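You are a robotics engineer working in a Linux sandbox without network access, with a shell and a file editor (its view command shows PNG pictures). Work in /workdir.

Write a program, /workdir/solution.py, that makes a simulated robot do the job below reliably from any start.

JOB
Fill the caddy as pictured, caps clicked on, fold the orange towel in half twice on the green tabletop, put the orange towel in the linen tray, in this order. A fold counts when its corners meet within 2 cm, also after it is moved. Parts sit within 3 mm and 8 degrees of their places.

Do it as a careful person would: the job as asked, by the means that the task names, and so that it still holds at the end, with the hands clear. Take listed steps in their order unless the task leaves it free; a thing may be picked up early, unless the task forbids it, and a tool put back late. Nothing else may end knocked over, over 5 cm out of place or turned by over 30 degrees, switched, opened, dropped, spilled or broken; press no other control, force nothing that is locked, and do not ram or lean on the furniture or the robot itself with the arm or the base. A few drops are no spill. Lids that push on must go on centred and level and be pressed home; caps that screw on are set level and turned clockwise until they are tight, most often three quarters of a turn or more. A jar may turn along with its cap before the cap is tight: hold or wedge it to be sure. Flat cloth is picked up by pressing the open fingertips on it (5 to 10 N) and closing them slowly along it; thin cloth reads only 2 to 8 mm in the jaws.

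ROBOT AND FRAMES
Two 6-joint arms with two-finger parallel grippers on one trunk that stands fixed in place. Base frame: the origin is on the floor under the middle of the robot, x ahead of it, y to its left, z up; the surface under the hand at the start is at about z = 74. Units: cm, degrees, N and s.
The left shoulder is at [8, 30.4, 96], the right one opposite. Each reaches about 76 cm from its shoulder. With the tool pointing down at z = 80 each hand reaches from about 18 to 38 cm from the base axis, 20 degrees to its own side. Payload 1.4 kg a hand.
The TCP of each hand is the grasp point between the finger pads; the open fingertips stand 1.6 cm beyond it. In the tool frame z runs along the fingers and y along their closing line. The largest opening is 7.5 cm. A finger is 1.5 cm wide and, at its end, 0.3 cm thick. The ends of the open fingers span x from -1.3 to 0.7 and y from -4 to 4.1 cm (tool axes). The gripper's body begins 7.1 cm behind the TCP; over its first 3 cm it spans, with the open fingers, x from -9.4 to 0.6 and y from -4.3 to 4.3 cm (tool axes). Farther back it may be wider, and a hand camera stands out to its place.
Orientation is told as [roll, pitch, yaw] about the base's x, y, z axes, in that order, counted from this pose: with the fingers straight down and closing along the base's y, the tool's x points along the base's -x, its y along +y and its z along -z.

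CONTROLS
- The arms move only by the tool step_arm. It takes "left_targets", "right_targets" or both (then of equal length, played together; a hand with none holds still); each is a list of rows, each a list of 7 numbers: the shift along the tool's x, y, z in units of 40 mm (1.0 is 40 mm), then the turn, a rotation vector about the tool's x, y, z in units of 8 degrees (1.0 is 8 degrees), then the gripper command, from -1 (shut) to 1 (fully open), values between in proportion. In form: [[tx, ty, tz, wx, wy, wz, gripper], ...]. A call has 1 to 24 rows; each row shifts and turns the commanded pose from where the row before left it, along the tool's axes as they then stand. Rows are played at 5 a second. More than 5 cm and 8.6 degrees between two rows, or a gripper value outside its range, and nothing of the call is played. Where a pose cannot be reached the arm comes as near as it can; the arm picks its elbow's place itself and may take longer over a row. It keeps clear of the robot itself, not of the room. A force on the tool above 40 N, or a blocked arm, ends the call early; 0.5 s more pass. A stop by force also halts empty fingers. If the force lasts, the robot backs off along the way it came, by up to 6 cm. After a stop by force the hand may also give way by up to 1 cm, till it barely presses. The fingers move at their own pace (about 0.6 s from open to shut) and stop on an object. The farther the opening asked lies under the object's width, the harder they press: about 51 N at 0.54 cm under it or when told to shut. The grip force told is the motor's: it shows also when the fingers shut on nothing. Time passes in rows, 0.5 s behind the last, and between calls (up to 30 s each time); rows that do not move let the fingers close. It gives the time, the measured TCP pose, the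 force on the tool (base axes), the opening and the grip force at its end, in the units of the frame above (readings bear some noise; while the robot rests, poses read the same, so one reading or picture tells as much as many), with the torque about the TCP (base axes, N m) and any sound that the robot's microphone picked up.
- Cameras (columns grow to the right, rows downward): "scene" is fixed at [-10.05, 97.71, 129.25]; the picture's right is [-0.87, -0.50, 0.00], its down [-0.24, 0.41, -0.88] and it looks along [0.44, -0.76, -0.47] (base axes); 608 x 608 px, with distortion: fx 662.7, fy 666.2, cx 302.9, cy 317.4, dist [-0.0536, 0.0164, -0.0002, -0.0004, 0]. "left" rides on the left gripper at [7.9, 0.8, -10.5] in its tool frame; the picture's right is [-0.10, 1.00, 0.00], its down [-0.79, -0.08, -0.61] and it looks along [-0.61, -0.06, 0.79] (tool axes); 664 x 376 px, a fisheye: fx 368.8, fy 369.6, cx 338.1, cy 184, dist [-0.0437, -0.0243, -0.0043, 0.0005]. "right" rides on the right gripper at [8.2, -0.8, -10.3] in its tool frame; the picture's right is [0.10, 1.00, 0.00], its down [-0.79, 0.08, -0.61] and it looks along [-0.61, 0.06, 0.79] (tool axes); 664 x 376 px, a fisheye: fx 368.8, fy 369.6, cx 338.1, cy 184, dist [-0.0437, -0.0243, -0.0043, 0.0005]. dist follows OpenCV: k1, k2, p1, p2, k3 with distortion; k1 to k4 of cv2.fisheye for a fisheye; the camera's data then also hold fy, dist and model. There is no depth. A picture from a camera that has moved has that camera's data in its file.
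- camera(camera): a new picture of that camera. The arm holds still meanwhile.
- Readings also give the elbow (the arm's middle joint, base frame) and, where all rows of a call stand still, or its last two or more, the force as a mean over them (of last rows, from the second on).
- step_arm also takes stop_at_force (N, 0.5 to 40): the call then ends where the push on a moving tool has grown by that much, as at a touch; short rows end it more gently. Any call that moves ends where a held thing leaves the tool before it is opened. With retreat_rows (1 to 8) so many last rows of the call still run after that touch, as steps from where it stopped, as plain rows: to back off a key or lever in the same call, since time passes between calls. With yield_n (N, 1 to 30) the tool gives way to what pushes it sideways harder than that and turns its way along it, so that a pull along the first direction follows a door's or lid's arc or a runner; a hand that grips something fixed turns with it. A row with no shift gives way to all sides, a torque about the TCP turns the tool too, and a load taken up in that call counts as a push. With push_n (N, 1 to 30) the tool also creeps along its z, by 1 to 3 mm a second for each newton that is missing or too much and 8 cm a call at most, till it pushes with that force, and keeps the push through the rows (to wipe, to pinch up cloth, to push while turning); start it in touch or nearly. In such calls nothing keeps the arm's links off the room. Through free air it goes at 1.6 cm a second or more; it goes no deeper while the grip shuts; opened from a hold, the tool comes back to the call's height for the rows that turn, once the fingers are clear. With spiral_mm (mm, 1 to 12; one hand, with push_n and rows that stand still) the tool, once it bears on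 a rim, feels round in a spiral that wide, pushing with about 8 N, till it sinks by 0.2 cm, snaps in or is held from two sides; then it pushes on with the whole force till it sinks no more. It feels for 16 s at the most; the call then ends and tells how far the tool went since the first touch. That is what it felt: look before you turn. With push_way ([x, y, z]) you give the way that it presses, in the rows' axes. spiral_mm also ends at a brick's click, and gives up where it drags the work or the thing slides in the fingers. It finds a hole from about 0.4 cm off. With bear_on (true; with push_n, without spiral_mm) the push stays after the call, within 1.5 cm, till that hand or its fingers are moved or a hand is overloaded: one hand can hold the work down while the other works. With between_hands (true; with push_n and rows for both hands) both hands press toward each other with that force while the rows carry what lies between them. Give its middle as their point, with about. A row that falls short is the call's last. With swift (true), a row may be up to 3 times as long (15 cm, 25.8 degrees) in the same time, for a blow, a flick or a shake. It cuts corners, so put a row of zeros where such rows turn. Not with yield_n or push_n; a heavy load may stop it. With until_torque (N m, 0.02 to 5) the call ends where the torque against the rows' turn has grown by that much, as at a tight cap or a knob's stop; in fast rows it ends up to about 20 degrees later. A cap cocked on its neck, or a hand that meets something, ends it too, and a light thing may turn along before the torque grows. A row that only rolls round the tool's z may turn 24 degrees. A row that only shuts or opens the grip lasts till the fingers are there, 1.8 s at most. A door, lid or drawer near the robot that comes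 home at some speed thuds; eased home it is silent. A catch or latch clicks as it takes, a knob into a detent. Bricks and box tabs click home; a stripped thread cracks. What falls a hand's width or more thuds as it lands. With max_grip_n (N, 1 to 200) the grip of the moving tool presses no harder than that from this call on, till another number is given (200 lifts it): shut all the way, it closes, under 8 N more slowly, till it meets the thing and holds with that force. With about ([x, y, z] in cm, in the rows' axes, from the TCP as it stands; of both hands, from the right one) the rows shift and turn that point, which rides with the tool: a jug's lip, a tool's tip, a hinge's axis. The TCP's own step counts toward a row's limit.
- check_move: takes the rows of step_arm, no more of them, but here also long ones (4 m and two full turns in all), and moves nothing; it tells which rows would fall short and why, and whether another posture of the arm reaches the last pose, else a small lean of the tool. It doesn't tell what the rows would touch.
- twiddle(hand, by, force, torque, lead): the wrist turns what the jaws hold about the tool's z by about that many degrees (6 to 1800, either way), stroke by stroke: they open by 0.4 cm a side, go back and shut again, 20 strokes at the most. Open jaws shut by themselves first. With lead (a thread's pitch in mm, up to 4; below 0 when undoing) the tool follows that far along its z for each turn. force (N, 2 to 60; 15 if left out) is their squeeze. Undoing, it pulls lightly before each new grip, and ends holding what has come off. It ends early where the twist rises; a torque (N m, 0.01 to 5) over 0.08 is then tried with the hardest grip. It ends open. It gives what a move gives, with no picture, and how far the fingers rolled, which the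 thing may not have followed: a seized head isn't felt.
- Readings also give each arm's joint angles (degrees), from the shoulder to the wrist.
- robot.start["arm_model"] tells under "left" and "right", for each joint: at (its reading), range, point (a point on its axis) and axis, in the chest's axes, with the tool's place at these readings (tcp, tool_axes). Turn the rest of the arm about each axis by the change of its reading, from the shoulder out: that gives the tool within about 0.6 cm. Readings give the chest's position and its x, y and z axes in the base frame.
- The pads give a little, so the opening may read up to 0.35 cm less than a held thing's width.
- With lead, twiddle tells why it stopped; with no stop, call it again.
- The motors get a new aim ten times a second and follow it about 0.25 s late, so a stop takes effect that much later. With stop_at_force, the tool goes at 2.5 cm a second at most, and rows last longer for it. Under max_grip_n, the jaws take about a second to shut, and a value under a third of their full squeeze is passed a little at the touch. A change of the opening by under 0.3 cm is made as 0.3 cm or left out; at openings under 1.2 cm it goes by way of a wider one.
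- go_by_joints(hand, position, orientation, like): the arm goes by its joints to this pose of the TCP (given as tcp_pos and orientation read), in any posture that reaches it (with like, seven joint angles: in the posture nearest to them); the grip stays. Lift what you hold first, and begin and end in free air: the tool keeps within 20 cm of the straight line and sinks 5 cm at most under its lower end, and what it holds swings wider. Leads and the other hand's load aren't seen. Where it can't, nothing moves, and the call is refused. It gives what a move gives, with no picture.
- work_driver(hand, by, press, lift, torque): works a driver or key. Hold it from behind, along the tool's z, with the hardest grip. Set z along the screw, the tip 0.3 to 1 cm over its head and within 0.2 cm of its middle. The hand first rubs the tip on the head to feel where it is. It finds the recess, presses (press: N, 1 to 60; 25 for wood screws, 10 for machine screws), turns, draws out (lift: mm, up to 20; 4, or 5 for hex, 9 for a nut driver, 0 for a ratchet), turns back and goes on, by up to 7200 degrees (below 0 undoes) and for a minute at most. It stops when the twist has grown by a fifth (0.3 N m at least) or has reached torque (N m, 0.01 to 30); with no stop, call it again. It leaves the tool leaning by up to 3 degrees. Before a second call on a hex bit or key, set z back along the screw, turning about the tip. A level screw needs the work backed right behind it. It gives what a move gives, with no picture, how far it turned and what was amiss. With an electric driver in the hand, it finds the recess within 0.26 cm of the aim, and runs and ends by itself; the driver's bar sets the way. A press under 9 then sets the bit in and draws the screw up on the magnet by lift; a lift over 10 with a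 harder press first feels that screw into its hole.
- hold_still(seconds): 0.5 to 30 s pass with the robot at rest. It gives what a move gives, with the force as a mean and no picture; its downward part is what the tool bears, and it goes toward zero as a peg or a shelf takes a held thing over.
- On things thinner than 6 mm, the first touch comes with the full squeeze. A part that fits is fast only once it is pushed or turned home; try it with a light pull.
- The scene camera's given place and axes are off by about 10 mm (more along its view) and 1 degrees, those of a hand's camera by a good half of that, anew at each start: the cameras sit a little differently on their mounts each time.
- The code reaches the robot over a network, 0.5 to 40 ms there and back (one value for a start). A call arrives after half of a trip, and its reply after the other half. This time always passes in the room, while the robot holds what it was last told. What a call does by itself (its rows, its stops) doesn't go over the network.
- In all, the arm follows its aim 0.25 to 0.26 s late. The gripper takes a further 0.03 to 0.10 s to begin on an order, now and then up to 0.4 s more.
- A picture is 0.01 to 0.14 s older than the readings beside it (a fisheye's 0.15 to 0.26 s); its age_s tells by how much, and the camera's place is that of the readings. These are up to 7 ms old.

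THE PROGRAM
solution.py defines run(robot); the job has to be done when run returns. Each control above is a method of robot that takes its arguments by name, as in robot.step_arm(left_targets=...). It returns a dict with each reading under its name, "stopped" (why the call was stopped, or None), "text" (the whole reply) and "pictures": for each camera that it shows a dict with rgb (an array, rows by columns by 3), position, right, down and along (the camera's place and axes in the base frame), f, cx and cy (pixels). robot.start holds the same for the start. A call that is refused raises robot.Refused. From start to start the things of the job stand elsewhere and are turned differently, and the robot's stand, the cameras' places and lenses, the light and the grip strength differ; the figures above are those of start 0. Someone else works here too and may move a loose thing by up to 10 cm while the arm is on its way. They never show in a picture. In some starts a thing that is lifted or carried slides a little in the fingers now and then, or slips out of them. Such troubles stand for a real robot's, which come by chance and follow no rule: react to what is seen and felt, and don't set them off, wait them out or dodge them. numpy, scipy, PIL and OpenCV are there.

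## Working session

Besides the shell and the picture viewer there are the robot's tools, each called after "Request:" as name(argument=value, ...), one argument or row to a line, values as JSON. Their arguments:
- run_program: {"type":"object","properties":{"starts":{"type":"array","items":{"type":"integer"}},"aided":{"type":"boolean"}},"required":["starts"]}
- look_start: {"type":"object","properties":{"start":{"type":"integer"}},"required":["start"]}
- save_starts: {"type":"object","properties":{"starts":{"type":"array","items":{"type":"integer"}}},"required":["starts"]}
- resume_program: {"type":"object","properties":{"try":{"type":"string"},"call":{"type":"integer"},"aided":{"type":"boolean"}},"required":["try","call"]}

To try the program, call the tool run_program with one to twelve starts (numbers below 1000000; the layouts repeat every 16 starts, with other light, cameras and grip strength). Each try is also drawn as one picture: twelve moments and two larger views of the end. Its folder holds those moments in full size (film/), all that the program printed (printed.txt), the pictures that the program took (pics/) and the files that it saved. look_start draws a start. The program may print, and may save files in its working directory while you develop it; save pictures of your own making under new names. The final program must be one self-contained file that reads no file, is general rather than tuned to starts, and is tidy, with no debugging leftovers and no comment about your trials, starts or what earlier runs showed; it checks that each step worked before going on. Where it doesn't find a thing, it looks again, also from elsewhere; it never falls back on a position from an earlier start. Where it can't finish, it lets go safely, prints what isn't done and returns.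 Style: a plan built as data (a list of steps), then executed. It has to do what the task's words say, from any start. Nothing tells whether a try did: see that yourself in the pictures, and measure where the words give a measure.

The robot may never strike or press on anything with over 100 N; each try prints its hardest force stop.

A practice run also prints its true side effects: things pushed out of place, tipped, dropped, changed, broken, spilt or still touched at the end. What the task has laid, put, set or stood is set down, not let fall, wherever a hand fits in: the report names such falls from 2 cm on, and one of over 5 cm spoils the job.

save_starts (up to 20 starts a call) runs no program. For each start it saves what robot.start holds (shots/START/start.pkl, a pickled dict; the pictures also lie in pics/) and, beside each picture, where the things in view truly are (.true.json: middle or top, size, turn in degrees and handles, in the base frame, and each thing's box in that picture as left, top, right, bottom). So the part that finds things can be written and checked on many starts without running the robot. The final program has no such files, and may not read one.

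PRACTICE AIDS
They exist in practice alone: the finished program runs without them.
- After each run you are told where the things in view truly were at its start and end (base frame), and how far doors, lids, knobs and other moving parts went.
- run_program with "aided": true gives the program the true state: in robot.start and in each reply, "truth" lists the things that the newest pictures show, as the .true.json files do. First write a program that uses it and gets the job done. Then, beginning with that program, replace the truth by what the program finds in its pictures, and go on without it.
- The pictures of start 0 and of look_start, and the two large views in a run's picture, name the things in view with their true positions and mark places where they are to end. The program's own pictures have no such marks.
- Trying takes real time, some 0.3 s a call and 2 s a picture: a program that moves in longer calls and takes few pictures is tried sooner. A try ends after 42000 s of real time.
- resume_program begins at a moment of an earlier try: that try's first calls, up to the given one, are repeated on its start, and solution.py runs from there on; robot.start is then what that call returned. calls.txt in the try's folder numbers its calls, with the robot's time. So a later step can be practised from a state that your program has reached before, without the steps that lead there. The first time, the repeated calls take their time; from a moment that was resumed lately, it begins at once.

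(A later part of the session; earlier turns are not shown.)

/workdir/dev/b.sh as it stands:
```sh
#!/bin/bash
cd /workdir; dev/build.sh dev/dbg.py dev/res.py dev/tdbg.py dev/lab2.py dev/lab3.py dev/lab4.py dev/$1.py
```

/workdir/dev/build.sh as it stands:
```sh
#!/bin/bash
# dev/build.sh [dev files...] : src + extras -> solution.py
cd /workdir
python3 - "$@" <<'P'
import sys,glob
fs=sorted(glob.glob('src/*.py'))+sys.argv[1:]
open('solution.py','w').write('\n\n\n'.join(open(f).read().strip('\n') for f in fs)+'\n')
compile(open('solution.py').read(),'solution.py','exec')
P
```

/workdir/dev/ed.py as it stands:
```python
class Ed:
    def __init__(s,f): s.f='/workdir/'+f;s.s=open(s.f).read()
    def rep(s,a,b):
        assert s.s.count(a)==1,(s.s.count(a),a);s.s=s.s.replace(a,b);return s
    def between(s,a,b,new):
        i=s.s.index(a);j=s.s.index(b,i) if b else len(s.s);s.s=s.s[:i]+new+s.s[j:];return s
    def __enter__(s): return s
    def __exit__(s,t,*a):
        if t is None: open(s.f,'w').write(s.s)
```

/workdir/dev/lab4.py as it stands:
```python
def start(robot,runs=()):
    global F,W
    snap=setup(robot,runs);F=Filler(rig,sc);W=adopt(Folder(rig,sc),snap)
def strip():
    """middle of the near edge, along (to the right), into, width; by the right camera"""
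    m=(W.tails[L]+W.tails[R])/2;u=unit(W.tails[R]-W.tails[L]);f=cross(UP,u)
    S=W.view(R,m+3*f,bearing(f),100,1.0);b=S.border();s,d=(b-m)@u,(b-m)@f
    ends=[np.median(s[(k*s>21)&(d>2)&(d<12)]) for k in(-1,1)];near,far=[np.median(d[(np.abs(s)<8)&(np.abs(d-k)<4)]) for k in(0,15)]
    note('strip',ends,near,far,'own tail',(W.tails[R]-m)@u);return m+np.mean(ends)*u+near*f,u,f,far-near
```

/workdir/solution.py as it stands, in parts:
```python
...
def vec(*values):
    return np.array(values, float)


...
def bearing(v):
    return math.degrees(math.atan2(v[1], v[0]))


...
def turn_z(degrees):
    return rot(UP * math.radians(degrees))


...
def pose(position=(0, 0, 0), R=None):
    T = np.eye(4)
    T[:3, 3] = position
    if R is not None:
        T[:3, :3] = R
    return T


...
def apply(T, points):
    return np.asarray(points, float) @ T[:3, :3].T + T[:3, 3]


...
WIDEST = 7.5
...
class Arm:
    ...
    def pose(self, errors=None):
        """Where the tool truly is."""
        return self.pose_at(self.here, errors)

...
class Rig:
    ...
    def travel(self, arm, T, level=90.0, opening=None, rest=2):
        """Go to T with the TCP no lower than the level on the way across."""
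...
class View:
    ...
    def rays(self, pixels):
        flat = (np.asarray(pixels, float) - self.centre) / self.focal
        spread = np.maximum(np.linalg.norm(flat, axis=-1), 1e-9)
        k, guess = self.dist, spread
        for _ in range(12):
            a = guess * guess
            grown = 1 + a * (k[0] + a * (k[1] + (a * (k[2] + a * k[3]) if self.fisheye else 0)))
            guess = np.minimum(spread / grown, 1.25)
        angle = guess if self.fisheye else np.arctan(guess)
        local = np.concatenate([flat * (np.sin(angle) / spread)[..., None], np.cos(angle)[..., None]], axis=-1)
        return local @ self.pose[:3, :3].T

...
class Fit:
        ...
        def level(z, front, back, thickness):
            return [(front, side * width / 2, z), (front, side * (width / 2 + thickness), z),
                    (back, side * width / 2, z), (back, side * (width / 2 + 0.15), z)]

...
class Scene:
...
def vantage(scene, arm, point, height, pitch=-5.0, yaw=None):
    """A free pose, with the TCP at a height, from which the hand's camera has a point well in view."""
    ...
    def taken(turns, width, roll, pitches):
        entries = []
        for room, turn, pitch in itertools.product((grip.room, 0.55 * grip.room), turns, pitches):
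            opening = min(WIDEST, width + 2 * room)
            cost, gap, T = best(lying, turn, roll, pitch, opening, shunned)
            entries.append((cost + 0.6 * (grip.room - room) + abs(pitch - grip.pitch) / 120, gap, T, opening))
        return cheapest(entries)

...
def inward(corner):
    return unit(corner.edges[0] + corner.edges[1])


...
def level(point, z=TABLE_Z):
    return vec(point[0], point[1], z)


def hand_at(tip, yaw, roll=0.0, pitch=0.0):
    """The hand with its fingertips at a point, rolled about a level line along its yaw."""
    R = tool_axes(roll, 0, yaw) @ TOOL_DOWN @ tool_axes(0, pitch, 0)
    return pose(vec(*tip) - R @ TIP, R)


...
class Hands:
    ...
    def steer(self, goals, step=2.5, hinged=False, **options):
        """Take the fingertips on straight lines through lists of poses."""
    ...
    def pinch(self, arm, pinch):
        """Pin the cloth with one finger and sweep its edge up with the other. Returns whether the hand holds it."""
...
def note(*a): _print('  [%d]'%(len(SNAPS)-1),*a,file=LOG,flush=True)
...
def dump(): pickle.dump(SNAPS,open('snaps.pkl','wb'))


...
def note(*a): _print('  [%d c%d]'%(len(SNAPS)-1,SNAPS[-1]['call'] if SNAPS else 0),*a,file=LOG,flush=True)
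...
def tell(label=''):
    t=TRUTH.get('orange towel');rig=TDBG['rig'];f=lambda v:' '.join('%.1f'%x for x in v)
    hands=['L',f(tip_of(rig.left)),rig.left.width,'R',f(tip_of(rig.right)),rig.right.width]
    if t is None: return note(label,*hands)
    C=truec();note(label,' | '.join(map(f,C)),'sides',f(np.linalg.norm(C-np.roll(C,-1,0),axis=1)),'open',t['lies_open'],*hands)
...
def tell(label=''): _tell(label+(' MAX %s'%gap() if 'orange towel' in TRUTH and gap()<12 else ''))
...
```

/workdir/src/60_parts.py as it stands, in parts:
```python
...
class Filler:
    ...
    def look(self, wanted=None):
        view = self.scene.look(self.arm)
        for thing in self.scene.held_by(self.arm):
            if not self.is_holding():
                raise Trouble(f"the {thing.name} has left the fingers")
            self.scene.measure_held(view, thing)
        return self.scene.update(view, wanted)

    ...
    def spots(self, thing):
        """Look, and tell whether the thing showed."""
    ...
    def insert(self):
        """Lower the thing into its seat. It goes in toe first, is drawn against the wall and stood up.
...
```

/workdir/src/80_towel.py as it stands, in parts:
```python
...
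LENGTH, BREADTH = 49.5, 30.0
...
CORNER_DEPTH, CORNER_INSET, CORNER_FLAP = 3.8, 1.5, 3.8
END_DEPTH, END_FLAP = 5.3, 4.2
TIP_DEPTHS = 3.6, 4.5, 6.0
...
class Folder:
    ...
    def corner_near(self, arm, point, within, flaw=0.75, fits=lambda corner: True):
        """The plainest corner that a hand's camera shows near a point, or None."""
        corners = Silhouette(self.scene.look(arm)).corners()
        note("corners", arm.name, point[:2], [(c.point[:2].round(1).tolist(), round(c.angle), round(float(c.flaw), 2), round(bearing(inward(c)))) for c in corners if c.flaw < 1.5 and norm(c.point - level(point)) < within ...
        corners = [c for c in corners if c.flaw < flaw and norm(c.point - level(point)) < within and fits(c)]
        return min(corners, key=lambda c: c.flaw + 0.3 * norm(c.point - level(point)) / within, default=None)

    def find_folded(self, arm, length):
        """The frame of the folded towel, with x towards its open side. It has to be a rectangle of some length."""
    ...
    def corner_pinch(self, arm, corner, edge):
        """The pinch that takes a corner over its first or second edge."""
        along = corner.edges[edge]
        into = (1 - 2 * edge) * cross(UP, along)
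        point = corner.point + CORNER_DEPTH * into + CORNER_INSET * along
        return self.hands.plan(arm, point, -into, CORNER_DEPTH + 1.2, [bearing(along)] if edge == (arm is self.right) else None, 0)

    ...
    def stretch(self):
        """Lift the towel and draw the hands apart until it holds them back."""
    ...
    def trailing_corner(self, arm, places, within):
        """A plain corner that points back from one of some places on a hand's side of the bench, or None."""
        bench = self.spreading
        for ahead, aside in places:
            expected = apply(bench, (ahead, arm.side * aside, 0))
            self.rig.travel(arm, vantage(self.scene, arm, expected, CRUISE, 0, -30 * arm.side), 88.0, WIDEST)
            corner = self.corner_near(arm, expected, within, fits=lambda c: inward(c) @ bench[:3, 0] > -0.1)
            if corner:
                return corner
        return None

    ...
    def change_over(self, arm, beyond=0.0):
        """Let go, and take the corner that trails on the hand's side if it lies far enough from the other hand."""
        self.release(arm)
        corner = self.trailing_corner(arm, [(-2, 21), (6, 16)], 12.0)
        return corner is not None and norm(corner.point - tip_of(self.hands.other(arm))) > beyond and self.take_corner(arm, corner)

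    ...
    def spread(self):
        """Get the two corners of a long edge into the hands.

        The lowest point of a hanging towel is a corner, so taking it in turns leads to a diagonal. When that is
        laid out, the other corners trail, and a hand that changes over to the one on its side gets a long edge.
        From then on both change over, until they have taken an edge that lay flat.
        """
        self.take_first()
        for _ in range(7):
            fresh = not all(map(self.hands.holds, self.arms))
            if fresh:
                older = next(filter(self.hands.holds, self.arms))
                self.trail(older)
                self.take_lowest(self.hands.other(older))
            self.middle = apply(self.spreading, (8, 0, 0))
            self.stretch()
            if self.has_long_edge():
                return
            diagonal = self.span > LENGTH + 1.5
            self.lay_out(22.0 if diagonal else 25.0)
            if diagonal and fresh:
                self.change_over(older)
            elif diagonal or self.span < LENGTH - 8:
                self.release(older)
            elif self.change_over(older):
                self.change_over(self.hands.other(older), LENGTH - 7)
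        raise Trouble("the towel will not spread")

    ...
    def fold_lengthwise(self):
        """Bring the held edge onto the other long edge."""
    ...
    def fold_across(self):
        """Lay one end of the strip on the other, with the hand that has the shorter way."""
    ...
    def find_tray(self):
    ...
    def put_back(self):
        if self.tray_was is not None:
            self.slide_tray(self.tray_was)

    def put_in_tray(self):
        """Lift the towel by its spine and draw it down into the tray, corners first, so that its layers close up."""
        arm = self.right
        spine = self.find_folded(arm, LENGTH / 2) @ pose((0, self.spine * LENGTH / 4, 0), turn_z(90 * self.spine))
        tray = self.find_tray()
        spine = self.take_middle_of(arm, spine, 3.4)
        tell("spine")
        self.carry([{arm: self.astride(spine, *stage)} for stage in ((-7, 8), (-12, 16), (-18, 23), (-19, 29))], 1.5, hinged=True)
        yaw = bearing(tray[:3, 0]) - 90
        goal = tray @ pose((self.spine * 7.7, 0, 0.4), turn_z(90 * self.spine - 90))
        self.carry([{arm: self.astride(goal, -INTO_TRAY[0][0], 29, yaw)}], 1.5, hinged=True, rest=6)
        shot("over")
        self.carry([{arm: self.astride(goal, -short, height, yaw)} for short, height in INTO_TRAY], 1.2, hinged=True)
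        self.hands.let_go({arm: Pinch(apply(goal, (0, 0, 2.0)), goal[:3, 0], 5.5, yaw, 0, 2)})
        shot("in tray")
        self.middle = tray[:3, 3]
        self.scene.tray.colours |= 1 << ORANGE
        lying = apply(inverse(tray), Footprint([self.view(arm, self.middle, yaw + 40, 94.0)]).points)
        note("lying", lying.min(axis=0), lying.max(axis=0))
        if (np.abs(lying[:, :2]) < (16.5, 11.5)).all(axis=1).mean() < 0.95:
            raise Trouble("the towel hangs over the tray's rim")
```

View /workdir/v/m.png

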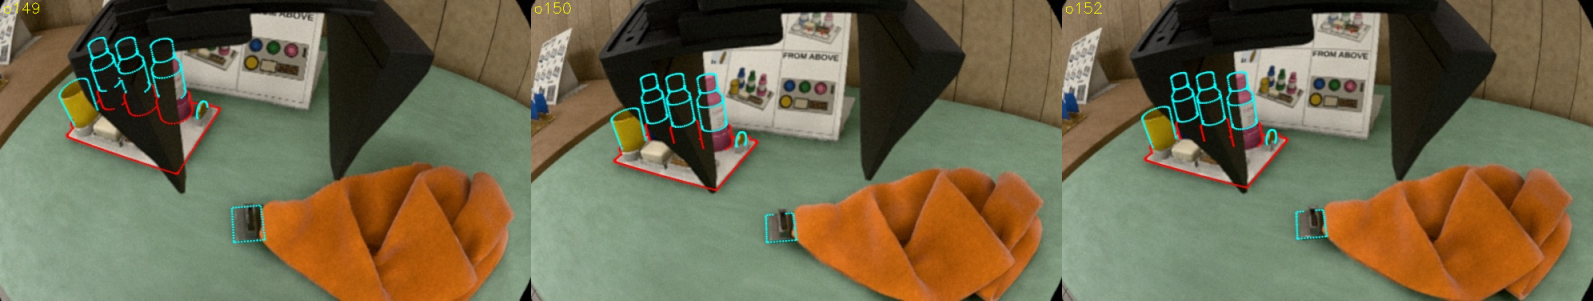

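```bash
cd /workdir && cat src/35_things.py src/40_scene.py
```

```text
# ---------------------------------------------------------------- the things of the job

WHITE = (PALE, GREY)
METAL = (PALE, GREY, DARK, WOOD, OTHER, YELLOW)
FLOOR = 0.8
COLOURS = {"blue": BLUE, "green": GREEN, "pink": PINK}
RINGS = {"blue": (3.3, 7.19), "green": (3.3, 0.98), "pink": (3.3, -5.23)}
MUG_RING, SOAP_DISH, BRUSH_DISH, SLOT = (-3.0, 7.77), (-3.17, 1.63), (-3.17, -5.06), (3.23, -9.7)
COLLAR = 9.04


def bottle_shape(colour):
    return [turned([(1.85, 0), (1.89, 0.05), (1.89, 3.3)], [colour]),
            turned([(1.92, 3.3), (1.92, 7.08)], WHITE),
            turned([(1.89, 7.08), (1.89, 7.71), (1.31, 8.48)], [colour]),
            turned([(1.34, 8.8), (1.34, COLLAR)], [colour]),
            turned([(0.89, 8.48), (0.89, 10.04), (0.76, 10.2)], [colour])]


def cap_shape(colour):
    return [turned([(1.35, 0), (1.35, 1.87), (1.23, 2.0)], [colour])]


def ring_shape(colour, at=(0, 0)):
    return [turned([(2.365, FLOOR), (2.365, 3.37)], [colour], at)]


def disc(radius, thickness, colours):
    """A coin about its middle, its faces looking along y."""
    angles = np.arange(24) * np.pi / 12
    return Piece([(radius * math.sin(a), y, radius * math.cos(a)) for a in angles
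                  for y in (-thickness / 2, thickness / 2)], colours, 0.15)


@functools.lru_cache(maxsize=64)
def finger_shape(width):
    """Both fingers in the tool's frame."""
    shape = []
    for side in (1, -1):
        def level(z, front, back, thickness):
            return [(front, side * width / 2, z), (front, side * (width / 2 + thickness), z),
                    (back, side * width / 2, z), (back, side * (width / 2 + 0.15), z)]

        tip, knee, root = level(1.65, 0.47, -0.71, 0.28), level(-0.62, 0.45, -2.49, 0.69), level(-3, 0.45, -3.93, 1.61)
        shape += [Piece(tip + knee, [DARK, GREY], 0.15), Piece(knee + root, [DARK, GREY], 0.15),
                  Piece(level(-2.9, 0.55, -4.03, 1.7) + level(-7, 1, -9, 3), [])]
    return shape


MUG = [turned([(2.15, 0), (2.47, 6.95), (2.42, 7.0)], [YELLOW])]
SOAP = [block((3.4, 5.0, 2.17), 0, WHITE, rounding=0.51)]
BRISTLES = (2.2, 6.1, 1.35)
BRUSH = [block(BRISTLES, 1.15, []), block((2.4, 6.4, 1.2), 0, METAL + (ORANGE,), rounding=0.3)]
ROUGH_BRUSH = [block((2.3, 6.2, 2.4), 0, METAL + (ORANGE,), rounding=0.3), block((1, 1, 0.5), 0.3, (WOOD, YELLOW))]
HOLDER_FOOT = 3.0
HOLDER = [block((2.7, 0.9, 2.4), 0.4, []), block((4.0, HOLDER_FOOT, 0.02), 0.38, METAL)]
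ROUGH_HOLDER = [HOLDER[1], block((1.5, 0.1, 1.5), 1.2, (YELLOW, WOOD))]
EMPTY_HOLDER = [block((3.0, 0.9, 1.0), 0.4, []), HOLDER[1]]
COIN = [disc(1.3, 0.22, (YELLOW, WOOD, OTHER))]
CADDY = [block((12.37, 21.6, 0.585), FLOOR - 0.585, WHITE, rounding=0.29),
         turned([(2.65, FLOOR), (2.65, 2.37)], WHITE, MUG_RING),
         block((4.15, 5.7, 0.87), FLOOR, WHITE, SOAP_DISH),
         block((3.15, 7.15, 0.87), FLOOR, WHITE, BRUSH_DISH),
         block((3.45, 1.0, 1.22), FLOOR, WHITE, SLOT)]
CADDY += [ring_shape(COLOURS[name], at)[0] for name, at in RINGS.items()]
TRAY = [Piece([(x * (14 + r * math.cos(a)), y * (9 + r * math.sin(a)), z) for r, z in ((1.35, 0), (1.5, 4.4))
               for a in np.radians(range(0, 91, 22)) for x in (1, -1) for y in (1, -1)], [BLUE], 0.5)]
FURNITURE = [block((40, 90, 11), TABLE_Z, [], (-4.5, 0)), turned([(6, 85), (6, 104)], [], (7, 30.4)),
             turned([(6, 85), (6, 104)], [], (7, -30.4))]


class Thing:
    """Something to be found. It lies at a spot on the table, or rides on a holder: a hand or another thing."""

    def __init__(self, name, shape, period=0, rough=None):
        self.name, self.shape, self.rough, self.period = name, shape, rough or shape, period
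        self.spot, self.index, self.placed = None, None, False
        self.holder, self.offset, self.seated, self.hints = None, None, False, []
        self.height, self.large = max(piece.high[2] for piece in shape), shape[0].radius > 10
        self.colours = functools.reduce(lambda a, b: a | b, [piece.colours for piece in shape + self.rough])

    @property
    def found(self):
        return self.holder.found if isinstance(self.holder, Thing) else self.placed

    def pose(self):
        return on_table(*self.spot) if self.holder is None else self.holder.pose() @ self.offset

    def put_on(self, holder, offset, seated=False):
        self.holder, self.offset, self.seated, self.placed, self.hints = holder, offset, seated, True, []

    def lose(self):
        self.holder, self.offset, self.seated, self.placed = None, None, False, False


def job_things():
    things = [Thing("caddy", CADDY, 360)]
    things += [Thing(f"{name} bottle", bottle_shape(colour)) for name, colour in COLOURS.items()]
    things += [Thing("mug", MUG)]
    things += [Thing(f"{name} cap", cap_shape(colour)) for name, colour in COLOURS.items()]
    things += [Thing("soap", SOAP, 180), Thing("brush", BRUSH, 180, ROUGH_BRUSH),
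               Thing("coin holder", HOLDER, 180, ROUGH_HOLDER), Thing("coin", COIN, 180), Thing("tray", TRAY, 180)]
    things[-2].put_on(things[-3], pose((0, 0, 1.75)))
    return {thing.name: thing for thing in things}
# ---------------------------------------------------------------- where things are

class Scene:
    """A Kalman filter over both arms' errors and the spots of the things on the table, and a map of the bare table."""

    MAP = lattice((0, 90), (-80, 80), (TABLE_Z, TABLE_Z), 1.0).reshape(161, 91, 3)

    def __init__(self, rig):
        self.rig, self.things = rig, job_things()
        self.caddy, self.tray = self.things["caddy"], self.things["tray"]
        self.bare, size = np.zeros(self.MAP.shape[:2], bool), len(Arm.ERRORS)
        self.mean = np.r_[Arm.ERRORS, Arm.ERRORS, np.zeros(3 * len(self.things))]
        self.cov = np.diag(np.r_[Arm.SPREADS, Arm.SPREADS, np.ones(3 * len(self.things))] ** 2)
        for i, arm in enumerate(rig.arms):
            arm.index, arm.errors = np.arange(size) + i * size, self.mean[i * size:(i + 1) * size]
        for i, thing in enumerate(self.things.values()):
            first = 2 * size + 3 * i
            thing.index, thing.spot = np.arange(3) + first, self.mean[first:first + 3]

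    def look(self, arm):
        """A new picture from a hand's camera, with that hand's fingers masked."""
        view = View(self.rig.robot.camera(camera=arm.name)["pictures"][arm.name])
        local, kept = arm.index[15:], math.exp(-arm.travelled / 45)
        self.mean[local] *= kept
        self.cov[local] *= kept
        self.cov[:, local] *= kept
        self.cov[local, local] += (1 - kept ** 2) * Arm.SPREADS[15:] ** 2
        view.arm, view.pose, arm.travelled = arm, arm.camera(), 0.0
        fingers = finger_shape(round(max(arm.width, 0.0), 2))
        if arm.width > 3 and not self.held_by(arm):
            self.measure_fingers(view, fingers)
        robot = view.cover(fingers, arm.pose(), 5) | view.facing(FURNITURE[:1])
        view.labels[robot & view.showing(1 << DARK | 1 << GREY)] = UNSEEN
        view.labels[view.cover(fingers, arm.pose(), 1)] = UNSEEN
        steep = np.linalg.norm(self.MAP - view.eye, axis=2) < 2 * (view.eye[2] - TABLE_Z)
        lying = all(hand.width > 3 for hand in self.rig.arms)
        self.bare |= steep & view.showing(1 << TABLE | lying << ORANGE, view.labels_at(view.project(self.MAP)))
        return view

    def room(self, without=None):
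        """A function that tells how far points lie inside the bare table, with one thing thought away."""
        free = ndimage.binary_fill_holes(ndimage.binary_opening(self.bare, np.ones((5, 5))))
        gaps = ndimage.distance_transform_edt(free) - ndimage.distance_transform_edt(~free) + 0.5 - free
        for thing in self.things.values():
            if thing.found and thing.holder is None and thing is not without:
                local = apply(inverse(thing.pose()), self.MAP.reshape(-1, 3))
                gaps = np.min([gaps] + [piece.gap(local - 9 * UP).reshape(gaps.shape) for piece in thing.shape[:2]], axis=0)

        def inside(points):
            cells = np.moveaxis(points - self.MAP[0, 0], -1, 0)[1::-1]
            return ndimage.map_coordinates(gaps, cells, order=1, mode="nearest")
        return inside

    def held_by(self, arm):
        return [thing for thing in self.things.values() if thing.holder is arm]

    def rates(self, view, where, index):
        """How the pose at which something appears in a picture changes with the state."""
        H, seen = np.zeros((6, len(self.mean))), where()
        for i in np.r_[view.arm.index, index].astype(int):
            self.mean[i] += 0.01
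            H[:, i] = difference(view.pose @ inverse(view.arm.camera()) @ where(), seen) / 0.01
            self.mean[i] -= 0.01
        return H

    def correct(self, view, H, spread, step, information):
        """Take in a fitted pose, which lies a step from the expected one."""
        prior = np.linalg.inv(spread)
        gain = self.cov @ H.T @ prior
        self.mean += gain @ step
        self.cov -= gain @ (spread - np.linalg.inv(prior + information)) @ gain.T
        view.pose = view.arm.camera()

    def measure_fingers(self, view, fingers):
        tool, H = view.arm.pose(), self.rates(view, view.arm.pose, [])
        spread = H @ self.cov @ H.T + np.linalg.inv(stiffness(0.12, 0.5))
        reach = 40 if spread[0, 0] > 0.1 else 10
        fit = fit_outline(view, fingers, tool, np.linalg.inv(spread), reach=reach, against_dark=True)
        if fit.good(35, 0.5):
            self.correct(view, H, spread, difference(fit.pose, tool), fit.information)

    def spread_of(self, view, thing):
        """The rates of a thing's apparent pose, and its covariance."""
        base = thing
        while isinstance(base.holder, Thing):
            base = base.holder
        H = self.rates(view, thing.pose, base.index)
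        sight, size = thing.pose()[:3, 3] - view.eye, 2 * max(piece.radius for piece in thing.shape)
        noise = np.linalg.inv(stiffness(0.03, 0.25 + 5 / size) if base is thing else stiffness(0.15, 2.5))
        noise[:3, :3] += np.outer(sight, sight) * (0.004 + 0.001 * norm(sight) / size) ** 2
        return H, H @ self.cov @ H.T + noise

    def around(self, view, thing):
        """The other things that may hide a part of this one."""
        middle = apply(thing.pose(), (0, 0, thing.height / 2))
        reach = max(piece.radius for piece in thing.shape) + 7
        return [(other.shape, other.pose()) for other in self.things.values() if other.found and other is not thing
                and norm(cross(other.pose()[:3, 3] - middle, unit(middle - view.eye))) < reach + 8 * other.large]

    def forget(self, thing, spot, shift=3.0, turn=15.0):
        """Start a thing's spot afresh."""
        thing.spot[:] = spot
        self.cov[thing.index] = self.cov[:, thing.index] = 0
        self.cov[thing.index, thing.index] = vec(shift, shift, turn) ** 2

    def measure(self, view, thing, start=None, share=0.6):
        """Fit a thing's outline from where it is expected, or from another start. Returns the fit, if it is sound."""
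        expected = thing.pose()
        if not view.inside(view.project(apply(expected, (0, 0, thing.height / 2))), -25 - 20 * thing.height - 200 * thing.large):
            return None
        H, spread = self.spread_of(view, thing)
        prior, others = np.linalg.inv(spread), self.around(view, thing)
        fit = fit_outline(view, thing.shape, expected if start is None else start, prior, others,
                          reach=10, centre=expected)
        step = difference(fit.pose, expected)
        inner = view.cover(thing.shape, fit.pose, -2) & (view.labels != UNSEEN)
        for shape, place in others:
            if norm(place[:3, 3] - view.eye) < norm(expected[:3, 3] - view.eye) + 4 and shape is not CADDY:
                inner &= ~view.cover(shape, place)
        filled = view.showing(thing.colours)[inner].sum() / max(inner.sum(), 1)
        enough = 0.4 * len(outline(view, thing.shape, fit.pose, others, whole=True)[0])
        surprise = step @ prior @ step
        glimpsed = start is None and thing.found and fit.good(30, 0.75) and surprise < 20
        if not (glimpsed or fit.good(max(12, min(enough, 110)), share)) or filled < 0.7 or surprise > 40:
            return None
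        self.correct(view, H, spread, step, fit.information)
        return fit

    def find(self, view, thing, roam=0.0):
        """Look for a loose thing where it is expected, then round about. One that was moved gets a new spot."""
        doubt = 0.0
        if thing.found:
            doubt = math.sqrt(np.trace(self.spread_of(view, thing)[1][:2, :2]))
            if doubt < 1.2 and self.measure(view, thing, share=0.7):
                return True
            centre, reach = thing.spot.copy(), max(roam, 1.5 + 3 * doubt)
        else:
            centre, reach = view.on_level(view.centre, TABLE_Z), 45.0
        old = self.mean.copy(), self.cov.copy()
        spots = self.candidates(view, thing, centre, reach)
        if doubt > 1.2 and thing.large:
            spots += sorted(centre + lattice((-6, 6), (-6, 6), (0, 0), 1.5), key=lambda spot: norm(spot - centre))
        for spot in spots:
            spot[2] = thing.spot[2] + wrap(spot[2] - thing.spot[2], thing.period or 1e-6)
            if thing.found and self.measure(view, thing, on_table(*spot)):
                return True
        for spot in spots if not thing.found or (roam and doubt < 1.2) else []:
            self.forget(thing, spot)
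            if self.measure(view, thing, share=0.68):
                thing.put_on(None, None)
                return True
            self.mean[:], self.cov = old[0], old[1].copy()
        thing.hints += [] if thing.found else spots[:2]
        return False

    def in_plain_sight(self, view, thing):
        """Whether nearly all of a thing would show in a picture."""
        points = np.vstack([piece.corners[::5] for piece in thing.shape])
        eye_level = norm(thing.pose()[:3, 3] - view.eye)
        mask = view.labels == UNSEEN
        for shape, place in self.around(view, thing):
            if norm(place[:3, 3] - view.eye) < eye_level + 3 and shape is not CADDY:
                mask = mask | view.cover(shape, place)
        pixels = view.project(apply(thing.pose(), points))
        hidden = view.sample(mask.astype(np.float32), pixels[None]).ravel() > 0
        return eye_level < 48 and (view.inside(pixels, 4) & ~hidden).mean() > 0.9

    def candidates(self, view, thing, centre, reach):
        if thing is self.tray:
            return search(view, TRAY, centre, reach, np.arange(-90, 90, 8), 0.9)
        if thing is not self.caddy:
            yaws = np.arange(0, thing.period or 1, 10)
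            return [spot for spot in search(view, thing.rough, centre, reach, yaws) if self.may_lie_at(spot)]
        rings = [(vec(*RINGS[name]), spot[:2]) for name, colour in COLOURS.items()
                 for spot in search(view, ring_shape(colour), centre, reach + 8, [0], 0.4)]
        pairs = []
        for (a, seen_a), (b, seen_b) in itertools.combinations(rings, 2):
            if norm(a - b) > 1 and abs(norm(seen_a - seen_b) / norm(a - b) - 1) < 0.17:
                yaw = bearing(seen_a - seen_b) - bearing(a - b)
                pairs.append((-norm(a - b), vec(*((seen_a + seen_b) / 2 - turn_z(yaw)[:2, :2] @ (a + b) / 2), yaw)))
        return [spot for _, spot in sorted(pairs, key=lambda pair: pair[0])][:5]

    def may_lie_at(self, spot):
        """Loose things lie between the robot and the picture board, whose drawings are not to be taken for them."""
        x, y, _ = apply(inverse(self.caddy.pose()), (*spot[:2], TABLE_Z))
        return self.caddy.found and spot[0] > 12 and -34 < x < 8.5 and -50 < y < 30

    def update(self, view, wanted=None):
        """Find or refresh the loose things in a picture: the large ones, then with those masked the small ones."""
        seen, things = set(), list(self.things.values())
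        for group in [things[:5]] + [[thing] for thing in things[5:]]:
            for thing in group:
                if thing.holder is None and thing.name != "coin" and (thing is not self.tray or view.arm is self.rig.right):
                    due = thing.found and self.in_plain_sight(view, thing)
                    if self.find(view, thing, 14.0 if due or thing is wanted else 0.0):
                        seen.add(thing)
                    elif due and self.shows_table(view, thing):
                        thing.lose()
                elif thing.seated and thing.name.endswith("bottle") and self.measure(view, thing, share=0.7):
                    seen.add(thing)
            for thing in group:
                if thing.found:
                    self.mask(view, thing)
        return seen

    def mask(self, view, thing):
        """Blank a thing out of a picture, but for what stands before it."""
        T, own = thing.pose(), np.zeros(view.labels.shape, bool)
        for colours in {piece.colours for piece in thing.shape}:
            own |= view.cover([piece for piece in thing.shape if piece.colours == colours], T, 2) & view.showing(colours or thing.colours)
        for shape, place in self.around(view, thing):
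            if norm(place[:3, 3] - view.eye) < norm(T[:3, 3] - view.eye) + 6 * (thing is self.caddy) and shape is not CADDY:
                own &= ~view.cover(shape, place, 3)
        view.labels[own] = UNSEEN

    def glance(self):
        """Take hints of where missing things may be from the room's camera."""
        view = View(self.rig.robot.camera(camera="scene")["pictures"]["scene"])
        for thing in self.things.values():
            if thing.found:
                self.mask(view, thing)
        for thing in self.things.values():
            if not thing.found and thing.holder is None and thing is not self.tray:
                thing.hints += self.candidates(view, thing, vec(40, 25), 45.0)[:2]

    def shows_table(self, view, thing):
        """Whether there is bare table where a thing should surely be."""
        sure = np.trace(self.spread_of(view, thing)[1][:2, :2]) < 0.5
        return sure and (view.labels[view.cover(thing.shape, thing.pose())] == TABLE).mean() > 0.7

    def refit(self, view, thing, about, prior):
        """The pose of a thing that may be off the table, fitted about one of its points, or None."""
        others, expected = self.around(view, thing), thing.pose()
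        if thing.name == "soap":
            view = copy.copy(view)
            white = view.cover(CADDY, self.caddy.pose(), 3) & view.showing(self.things["soap"].colours)
            beside = white & ~view.cover(thing.shape, expected, 10)
            if beside.sum() > 300:
                plain = white & (cv2.blur(view.creamy, (3, 3)) < np.median(view.creamy[beside]) + 0.2)
                view.labels = np.where(plain, OTHER, view.labels)
            others = [([piece.painted(OTHER) for piece in shape] if shape is CADDY else shape, T) for shape, T in others]
        shape = [piece.moved(-about) for piece in thing.shape]
        if thing.name == "brush":
            shape[1] = shape[1].painted(WOOD, YELLOW, ORANGE, OTHER)
        for reach in (12, 30):
            fit = fit_outline(view, shape, expected @ pose(about), prior, others, reach=reach)
            if fit.good(12, 0.55):
                return fit.pose @ pose(-about)
        return None

    def measure_held(self, view, thing):
        """Refit how a thing sits in the fingers. Returns whether it showed."""
        tool = view.arm.pose()
        axes = np.kron(np.eye(2), tool[:3, :3])
        prior = axes @ stiffness((0.3, 0.1, 0.3), (1.5, 4, 0.7 if thing.period else 2)) @ axes.T
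        seen = self.refit(view, thing, apply(inverse(thing.offset), PAD), prior)
        if seen is not None:
            thing.offset = inverse(tool) @ seen
        return seen is not None

    def measure_seated(self, view, thing):
        """Refit how a thing sits on another. Returns whether it showed."""
        if thing.name == "brush":
            wood = view.showing(1 << WOOD | 1 << YELLOW | 1 << ORANGE)
            inside, around = (wood & view.cover(thing.shape[1:], thing.pose(), grow) for grow in (3, 25))
            return inside.sum() > max(150, 0.9 * around.sum())
        seen = self.refit(view, thing, vec(0, 0, thing.height / 2), stiffness(0.25, 5))
        if seen is not None:
            thing.offset = inverse(thing.holder.pose()) @ seen
        return seen is not None
```

```bash
cd /workdir && sed -n 1,214p src/60_parts.py; sed -n 28,93p runs/073_start55/log.txt | sed 's/  */ /g' | cut -c1-170 | grep -v "press" | sed -n 8,50p
```

```text
# ---------------------------------------------------------------- filling the caddy

SURVEY = [(36, 28, 96, 0, 0), (22, 46, 98, 0, 0), (23, 14, 98, 0, 0), (30, 40, 98, 0, 80), (30, 22, 98, 0, -70),
          (40, 50, 96, -10, 0), (42, 8, 96, -10, 0), (28, 22, 98, 0, 95), (24, 54, 98, 5, 35), (26, 4, 96, 0, -30)]
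PARK = {"left": (30, 44, 99, -10, 0), "right": (28, -42, 99, -10, 0)}
PECKS = [0, -0.1, 0.1, 0, -0.22, 0.22, 0]

# The toe's way in: how far it is drawn past its place, how far it dips under the rim, and the share of the lean.
TOE_FIRST = [(-0.38, 0.1, 1), (-0.33, 0.4, 1), (-0.1, 0.45, 1), (0.13, 0.48, 1), (0.33, 0.5, 1),
             (0.33, 0.55, 0.75), (0.28, 0.62, 0.5), (0.22, 0.7, 0.25), (0.15, 0.82, 0)]

# A seat: what goes in, onto what and where, how it is taken, how far below the rim it ends, the point of its
# bottom that goes in first, the lean (degrees about x and y) that makes that point the lowest, the way it is
# then drawn against the wall, and whether it clicks.
Seat = namedtuple("Seat", "thing base at grip depth toe lean draw clicks", defaults=((0, 0, 0),) * 3 + (False,))


def station(x, y, z, pitch, yaw):
    return pose((x, y, z), tool_axes(0, pitch, yaw))


def park(rig, arm):
    place = station(*PARK[arm.name])
    if arm.adrift or arm.opening < WIDEST or norm(difference(arm.pose(), place)[:3]) > 2:
        rig.travel(arm, place, 93.0, WIDEST)


def clicked(sounds):
    return "snap" in sounds or "click" in sounds


class Filler:
    """Takes the loose parts with the left hand and seats them."""

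    def __init__(self, rig, scene):
        self.rig, self.scene, self.arm = rig, scene, rig.left
        self.seat = self.thing = self.base = self.hold = self.home = self.holder_was = None

    def begin(self):
        park(self.rig, self.rig.right)
        self.survey()

    def finish(self):
        for arm in self.rig.arms:
            park(self.rig, arm)

    def look(self, wanted=None):
        view = self.scene.look(self.arm)
        for thing in self.scene.held_by(self.arm):
            if not self.is_holding():
                raise Trouble(f"the {thing.name} has left the fingers")
            self.scene.measure_held(view, thing)
        return self.scene.update(view, wanted)

    def is_holding(self):
        return self.arm.width > max(0.07, self.hold.width - 0.6) and self.arm.width < self.hold.width + 0.35

    def survey(self, wanted=None, least=3):
        """Look over the table from one place after another, and closely at each hint, until the things are found."""
        scene, arm = self.scene, self.arm
        places = [station(*place) for place in SURVEY if arm.reaches(station(*place))]
        for count in range(24):
            missing = [thing for thing in wanted or scene.things.values() if not thing.found and thing is not scene.tray]
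            if count >= least and not missing:
                return
            if count == max(least, 1):
                scene.glance()
            hinted = [thing.holder or thing for thing in missing if (thing.holder or thing).hints]
            if count >= least and hinted and count % 3 < 2:
                spot = hinted[0].hints.pop(0)
                hinted[0].hints = [other for other in hinted[0].hints if norm((other - spot)[:2]) > 3]
                try:
                    place = vantage(scene, arm, vec(*spot[:2], TABLE_Z + hinted[0].height / 2), CRUISE + 2, -15)
                except Trouble:
                    continue
            elif places:
                place = places.pop(0)
            else:
                continue
            self.rig.travel(arm, place, 93.0, WIDEST)
            self.look()

    def fill(self, seat):
        """Seat a part, starting over when it was moved, has slipped or does not go in."""
        self.seat, self.thing, self.base = seat, self.scene.things[seat.thing], self.scene.things[seat.base]
        if self.base is not self.scene.caddy and not self.base.seated:
            raise Trouble(f"the {self.base.name} is not in its place")
        tried, staged = [], False
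        for _ in range(8):
            self.survey([self.thing, self.base], 0)
            if not (self.thing.found and self.base.found):
                raise Trouble(f"the {self.thing.name} is not to be found")
            try:
                rim = seat.depth * UP
                ways_in = [pose(rim + 3 * UP), self.leant(rim + UP, 1), self.leant(rim - 0.5 * UP, 1)]
                hold = choose_hold(self.scene, self.arm, self.thing, seat.grip, self.base,
                                   self.base.pose() @ pose(seat.at), ways_in, tried)
                if hold is None or (hold.cost > 3.0 and not staged):
                    staged = True
                    self.stage(tried)
                    continue
                self.take(hold, tried)
                self.bring()
                self.insert()
                fast = seat.clicks and self.press()
                self.release(self.base, pose(seat.at))
                self.check(fast)
                return
            except Trouble as trouble:
                print(f"{self.thing.name}: {trouble}")
                self.recover()
        raise Trouble(f"the {self.thing.name} would not go into its place")

    def stage(self, tried):
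        """Move a thing that no one grip can take to its seat to where it is easier to get at."""
        spots = free_spots(self.scene, self.thing)[::3]
        self.carry([on_table(*spot[:2], yaw) for spot, yaw in zip(spots, (0, 30, -30, 60, -60, 0))], tried)

    def carry(self, places, tried):
        """Set the thing down at the first of some places that the hand can take it to, and return that place."""
        for place in places:
            hold = choose_hold(self.scene, self.arm, self.thing, self.seat.grip, self.scene.caddy, place, [pose(4 * UP)], tried)
            if hold is not None:
                self.take(hold, tried)
                self.home = None, None, place @ pose(R=self.upright())
                self.set_down()
                tried.clear()
                return place
        raise Trouble("the hand has no room to take it")

    def shift_holder(self, places):
        """Stand the coin's holder at one of some places, and see that it is there."""
        self.seat, self.thing, self.base = ASIDE, self.scene.things[ASIDE.thing], self.scene.caddy
        tried = []
        for _ in range(6):
            self.survey([self.thing], 0)
            if not self.thing.found:
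                break
            try:
                goal = self.carry(places, tried)[:3, 3]
                self.rig.travel(self.arm, vantage(self.scene, self.arm, goal, CRUISE - 2), CRUISE - 2, WIDEST)
                if self.spots(self.thing) and norm(self.thing.pose()[:3, 3] - goal) < 2:
                    return
            except Trouble as trouble:
                print(f"{self.thing.name}: {trouble}")
                self.recover()
        raise Trouble(f"the {self.thing.name} could not be moved")

    def make_room(self, needed):
        """Stand the coin's holder aside if it is near some points of the table."""
        holder = self.scene.things[ASIDE.thing]
        if self.scene.things["coin"].holder is not holder:
            holder.shape = holder.rough = EMPTY_HOLDER
        self.survey([holder], 0)
        if holder.found and np.linalg.norm(needed - holder.pose()[:3, 3], axis=1).min() < 7:
            self.holder_was = holder.pose() if self.holder_was is None else self.holder_was
            self.shift_holder(out_of_the_way(self.scene, holder, needed))

    def put_back(self):
        if self.holder_was is not None:
            park(self.rig, self.rig.right)
            self.shift_holder([self.holder_was])

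    def take(self, hold, tried):
        """Close in on the thing, looking at each stage, grip it and lift it."""
        rig, scene, arm, thing, grip = self.rig, self.scene, self.arm, self.thing, self.seat.grip
        self.hold = hold
        planned = thing.pose()
        tried.append((planned @ hold.pick)[:3, :3])
        _, pitch, yaw = tool_angles(tried[-1])
        rig.travel(arm, vantage(scene, arm, apply(planned, (0, 0, thing.height / 2)), CRUISE, pitch, yaw), CRUISE, WIDEST)
        for stage, rise in enumerate((thing.height - grip.height + 2.2, 0.0, 0.0)):
            if not self.spots(thing) and (stage == 0 or not thing.found):
                raise Trouble("it does not show where it was")
            drift = difference(thing.pose(), planned)
            if norm(drift[:3]) > 1.2 or norm(drift[3:]) > 0.2:
                tried.clear()
                raise Trouble("it has been moved")
            target = shifted(thing.pose() @ hold.pick, rise * UP)
            if stage == 0:
                rig.travel(arm, target, CRUISE, hold.opening)
            elif stage == 1:
                rig.move(arm, target, 1.0, rest=2)
            else:
                rig.trim(arm, target, within=0.12)
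                rig.trim(arm, target, within=0.3)
        rig.set_jaws([arm], 0.0, rest=5, max_grip_n=grip.force)
        note("took", arm.width, vec(*hold.gaps, hold.cost), tool_angles(arm.pose()[:3, :3]), tool_angles((self.base.pose() @ hold.place)[:3, :3]), apply(inverse(arm.pose()), thing.pose()[:3, 3]) - inverse(hold.pick)[:3, 3])
        if self.seat is ASIDE and abs(arm.width - HOLDER_FOOT) < 0.3:
            self.hold = hold._replace(width=HOLDER_FOOT)
        if not self.is_holding():
            if thing.holder is None:
                scene.forget(thing, thing.spot.copy(), 0.4, 4.0)
            raise Trouble("the fingers missed it")
        self.home = thing.holder, thing.offset, thing.pose()
        offset = inverse(arm.pose()) @ thing.pose()
        if thing.period:
            across = max((sign * axis for axis in offset[:3, :2].T for sign in (1, -1)), key=lambda axis: axis[1])
            offset = nudged(offset, np.r_[0, 0, 0, cross(across, vec(0, 1, 0))])
        offset[1, 3] -= apply(offset, (0, 0, grip.height))[1]
        thing.put_on(arm, offset)
        rig.move(arm, shifted(arm.pose(), 3 * UP), 1.0, rest=2)
        self.look()

    def spots(self, thing):
        """Look, and tell whether the thing showed."""
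        if thing.holder is None or thing.holder.name == "coin holder":
            return (thing.holder or thing) in self.look(thing.holder or thing)
        view = self.scene.look(self.arm)
        unmasked = view.copy()
        self.scene.update(view)
        unmasked.pose = view.pose
        return self.scene.measure_seated(unmasked, thing)

 [48 c148] ## pink cap: it does not show where it was
 [49 c151] ## pink cap: it has been moved
 [52 c158] took 2.63 [3.63 2.43 0.37] [ 0.18 -31.08 -22.18] [ 0. -30. -9.99] [ 0.64 -0. 0.12]
 [54 c167] bring ['pink bottle']
 [56 c172] peck [0. 0. 0.] seen [ 0.32 -0.11 0.39] 0.8 [ 1.4 -0.6 -0.4]
 [57 c184] check [-0.03 0. 0.07] 1.7 [ 1. 0. -0.03] False
 [57 c184] ## pink cap: it has not clicked
 [60 c191] took 2.63 [1.91 2.43 0.4 ] [ -0.01 -32.2 -0.96] [ -0. -30. -10.] [-0.16 -0.02 -0.23]
 [62 c196] bring ['pink bottle']
 [64 c201] peck [0. 0. 0.] seen [0.25 0.02 0.36] 0.7 [ 5.3 -1.3 0.2]
 [64 c201] REPLY t 342.8 {'heard': 'snap'}
 [65 c212] check [ 0.06 0.03 -0.03] 0.6 [ 1. -0.01 -0.01] True
 [65 c212] STEP seat the soap
 [68 c218] took 4.94 [1.29 0.4 1.11] [ -0.04 -19.63 16.39] [ 0. -20. 0.25] [-0.18 -0.05 -0.15]
 [70 c223] bring ['caddy']
 [72 c228] peck [0. 0. 0.] seen [-0.1 0.11 0.71] 0.5 [-8.6 0.7 4.2]
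 [74 c234] peck [ 0. -0.1 0. ] seen [-0.07 0.12 0.67] 0.1 [-10.2 1. 4.5]
 [76 c240] peck [0. 0.1 0. ] seen [-0.06 0.12 0.68] 0.2 [-8.7 0.1 4.9]
 [78 c246] peck [0. 0. 0.] seen [-0.06 0.14 0.58] 0.2 [-7.9 0.7 5.5]
 [80 c252] peck [ 0. -0.22 0. ] seen [-0.04 0.14 0.52] 0.6 [-10.1 0.4 4.3]
 [82 c258] peck [0. 0.22 0. ] seen [-0.02 0.13 0.52] 0.1 [-10.9 -0.5 6.6]
 [84 c264] peck [0. 0. 0.] seen [-0.03 0.12 0.4 ] 0.5 [-3.8 -0.1 5.9]
 [85 c268] check [-0.09 0.12 0.06] 0.3 [1. 0. 0.] False
 [85 c268] STEP seat the brush
 [88 c274] took 2.34 [5.42 1.31 1.65] [ -8.51 -29.98 -39.88] [ -8. -30. 90.23] [-0.3 0.15 -0.31]
 [89 c277] ## brush: the left hand cannot reach [56.5 20.7 81.2]
 [93 c288] took 6.32 [4.98 0.22 1.73] [ -0.06 -20.72 50.36] [ 0. -20. 0.34] [ 0.06 -0. -0.3 ]
 [95 c295] bring ['caddy']
 [97 c300] peck [0. 0. 0.] seen [0.12 0.08 0.58] 0.7 [-8.4 2.6 4.5]
 [99 c306] peck [ 0. -0.1 0. ] seen [0.1 0.07 0.59] 1.0 [-9.6 0.9 4.6]
 [101 c312] peck [0. 0.1 0. ] seen [0.17 0.08 0.62] 0.8 [-7.7 0.7 4.3]
 [103 c318] peck [0. 0. 0.] seen [0.12 0.07 0.53] 0.9 [-5.7 1.9 3.6]
 [105 c324] peck [ 0. -0.22 0. ] seen [ 0.08 -0.04 0.55] 0.6 [-8.1 2.2 4.2]
 [107 c330] peck [0. 0.22 0. ] seen [0.18 0.09 0.58] 0.6 [-12.7 2. 4.7]
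 [109 c336] peck [0. 0. 0.] seen [0.15 0.06 0.52] 0.6 [-9.1 1.8 4.2]
 [109 c336] ## brush: it does not go in
 [113 c348] took 2.16 [6.29 0.6 1.87] [ 7.47 -24.64 -39.79] [ 8. -25. -89.55] [ 0.24 -0.17 0.19]
 [115 c357] bring ['caddy', 'pink bottle']
 [117 c362] peck [0. 0. 0.] seen [-0.04 -0.07 -0.09] 0.6 [-7.9 0.9 1.4]
 [118 c366] check [-0. -0. -0.] 0.0 [1. 0. 0.] False
 [118 c366] STEP seat the mug
 [121 c372] took 4.81 [5.59 2.08 0.05] [ 0.03 -19.96 -10.34] [ -0. -20. -0.] [-0.11 -0.1 -0.23]
 [123 c377] bring ['caddy']
```

```bash
cd /workdir && cat dev/lab2.py | head -30 && python3 - <<'E'
import sys;sys.path.insert(0,'dev')
from ed import Ed
with Ed('src/60_parts.py') as e:
    e.rep("if not self.spots(thing) and (stage == 0 or not thing.found):","if not self.spots(thing) and (not thing.found or (stage == 0 and len(tried) < 3)):")
with Ed('src/80_towel.py') as e:
    e.rep("END_DEPTH, END_FLAP = 5.3, 4.2","END_DEPTH, END_FLAP = 5.3, 4.8")
    e.rep("corner = self.corner_near(arm, expected, within, fits=lambda c: inward(c) @ bench[:3, 0] > -0.1)","corner = self.corner_near(arm, expected, within, 1.1, lambda c: inward(c) @ bench[:3, 0] > -0.1)")
    e.rep("[(-2, 21), (6, 16)], 12.0)","[(-2, 18), (6, 16)], 13.0)")
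    e.rep("for _ in range(7):\n            fresh","for _ in range(12):\n            fresh")
E
cat > dev/lab5.py <<'E'
def tailframe():
    """x towards the tail, origin in the stack's middle"""
    return W.find_folded(R,LENGTH/2)@pose((0,0,0),turn_z(-90*W.spine))
def way(T,pts,yaw=0,pitch=0,step=1.0,opening=None,label=''):
    H.steer({R:[hand_at(apply(T,p),bearing(T[:3,0])+yaw,0,pitch) for p in pts]},step,opening=opening,rest=1);tell(label+' '+str(R.force))
def peek(p,yaw=0,h=86):
    rig.travel(R,vantage(sc,R,level(p),h,0,yaw),h,WIDEST);sc.look(R)
def folded():
    W.hands.pinch(L,W.corner_pinch(L,C0,0));W.stretch();W.fold_lengthwise();W.fold_across()
def held(robot):
    global C0
    start(robot,['073_start50']);C0=W.corner_near(L,vec(28.89,13.44,74),2,0.9);W.taken[L]=C0
def run(robot):
    try: body(robot)
    except Exception: note(__import__('traceback').format_exc())
    finally: dump()
E
sed -i 's#dev/lab4.py dev/\$1#dev/lab4.py dev/lab5.py dev/$1#' dev/b.sh; cat dev/b.sh
cat > dev/e42.py <<'E'
def body(robot):
    held(robot);folded()
    T=tailframe();peek(apply(T,(11,-5,0)),30)
    way(T,[(8,-1.5,8)],step=3);way(T,[(8,-1.5,2.0)],label='pat');way(T,[(8,-1.5,5)],label='up')
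    way(T,[(-6,-1.5,5),(-6,-1.5,2.4),(11,-1.5,2.4)],label='stroke');way(T,[(11,-1.5,6)],label='up');peek(apply(T,(11,-5,0)),30)
    W.put_back();W.put_in_tray();T=W.find_tray()
    way(T,[(-14,1,9)],pitch=-10,step=3);way(T,[(-14,1,1.0)],pitch=-10,label='down')
    for x in (-10.5,-9.5,-8.5): way(T,[(x,1,1.0)],pitch=-25,label='push %s'%x)
    way(T,[(-11,1,1.0),(-12,1,8)],pitch=-25,label='off');peek(apply(T,(8,-4,0)),0,88)
    way(T,[(3,9,9)],-90,-10,step=3);way(T,[(3,9,1.0)],-90,-10,label='down')
    for y in (6,5,4): way(T,[(3,y,1.0)],-90,-25,label='push %s'%y)
    way(T,[(3,6.5,1.0),(3,7,8)],-90,-25,label='off');peek(apply(T,(8,-4,0)),0,88)
E
dev/b.sh e42; grep -n "^def run" solution.py
```

```text
def setup(robot,runs=()):
    global rig,sc,L,R,H
    rig,sc,snap=begin(robot,runs);L,R=rig.arms;H=Hands(rig,sc);return snap
def see(arm): return Silhouette(sc.look(arm))
def go(lines,**k): H.steer({a:[l[a] for l in lines] for a in lines[0]},**k)
def taut(make,w0,w1,step=2,lim=1.2):
    for w in np.arange(w0,w1,step):
        go([make(w)],rest=1);got=(tip_of(L)-tip_of(R))[1];note('  w',w,round(got,2),L.width,R.width)
        if w-got>lim: break
    return got
def corners(arm,thick=CLOTH):
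    cs=[c for c in Silhouette(sc.look(arm),thick).corners() if c.flaw<0.9];note('corners',arm.name,[(c.point[:2].round(1).tolist(),round(c.angle),round(float(c.flaw),2),round(bearing(inward(c)))) for c in cs]);return cs
def take(arm,c,toward,depth=3.8,side=1.5,gap=1.2,pitch=-15,way=1):
    for k in range(2):
        i=int(np.argmax(c.edges@unit(level(toward)-c.point)));along=c.edges[i];into=cross(UP,along)*(1-2*i)
        p=H.plan(arm,c.point+depth*into+side*along,-into,depth+gap,[bearing(along*way)],pitch)
        if k==0:
            H.hover(arm,p,2.5);c=min(corners(arm)+[c._replace(point=c.point+1.5*UP)],key=lambda d:norm(d.point-c.point));c=c._replace(point=level(c.point))
    ok=H.pinch(arm,p);see(arm);tell('took');return p
PITCH={'left':-15,'right':-15}
def sheet(x,z,y,w,fwd=0,yaw=0):
    u=heading(yaw+90)
    for f in range(fwd,130,2):
        P={a:hand_at(vec(x,y,z)+a.side*u*w/2,yaw-90,f,PITCH[a.name]) for a in (L,R)}
        if all(a.reaches(T,margin=3) for a,T in P.items()): return P
    raise Trouble('no sheet pose %s'%((x,y,z),))
def line(x,z,yl,w,yaws,pitch=(0,0)): return {L:hand_at((x,yl,z),yaws[0],0,pitch[0]),R:hand_at((x,yl-w,z),yaws[1],0,pitch[1])}
def run(robot):
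    try: body(robot)
    except Exception as e:
#!/bin/bash
cd /workdir; dev/build.sh dev/dbg.py dev/res.py dev/tdbg.py dev/lab2.py dev/lab3.py dev/lab4.py dev/lab5.py dev/$1.py
2533:def run(robot):
2669:def run(robot):
2733:def run(robot):
```

```bash
cd /workdir && sed -i 's/way(T,\[(-14,1,9)\],pitch=-10,step=3);way(T,\[(-14,1,1.0)\],pitch=-10/way(T,[(-14.1,1,9)],pitch=3,step=3);way(T,[(-14.1,1,1.0)],pitch=3/; s/way(T,\[(3,9,9)\],-90,-10,step=3);way(T,\[(3,9,1.0)\],-90,-10/way(T,[(3,9.1,9)],-90,3,step=3);way(T,[(3,9.1,1.0)],-90,3/' dev/e42.py && python3 - <<'E'
import sys;sys.path.insert(0,'dev')
from ed import Ed
with Ed('src/80_towel.py') as e:
    e.rep("pose((self.spine * 7.7, 0, 0.4)","pose((self.spine * 7.7, -1.8, 0.4)")
E
dev/b.sh e42
```

```text
(no output)
```

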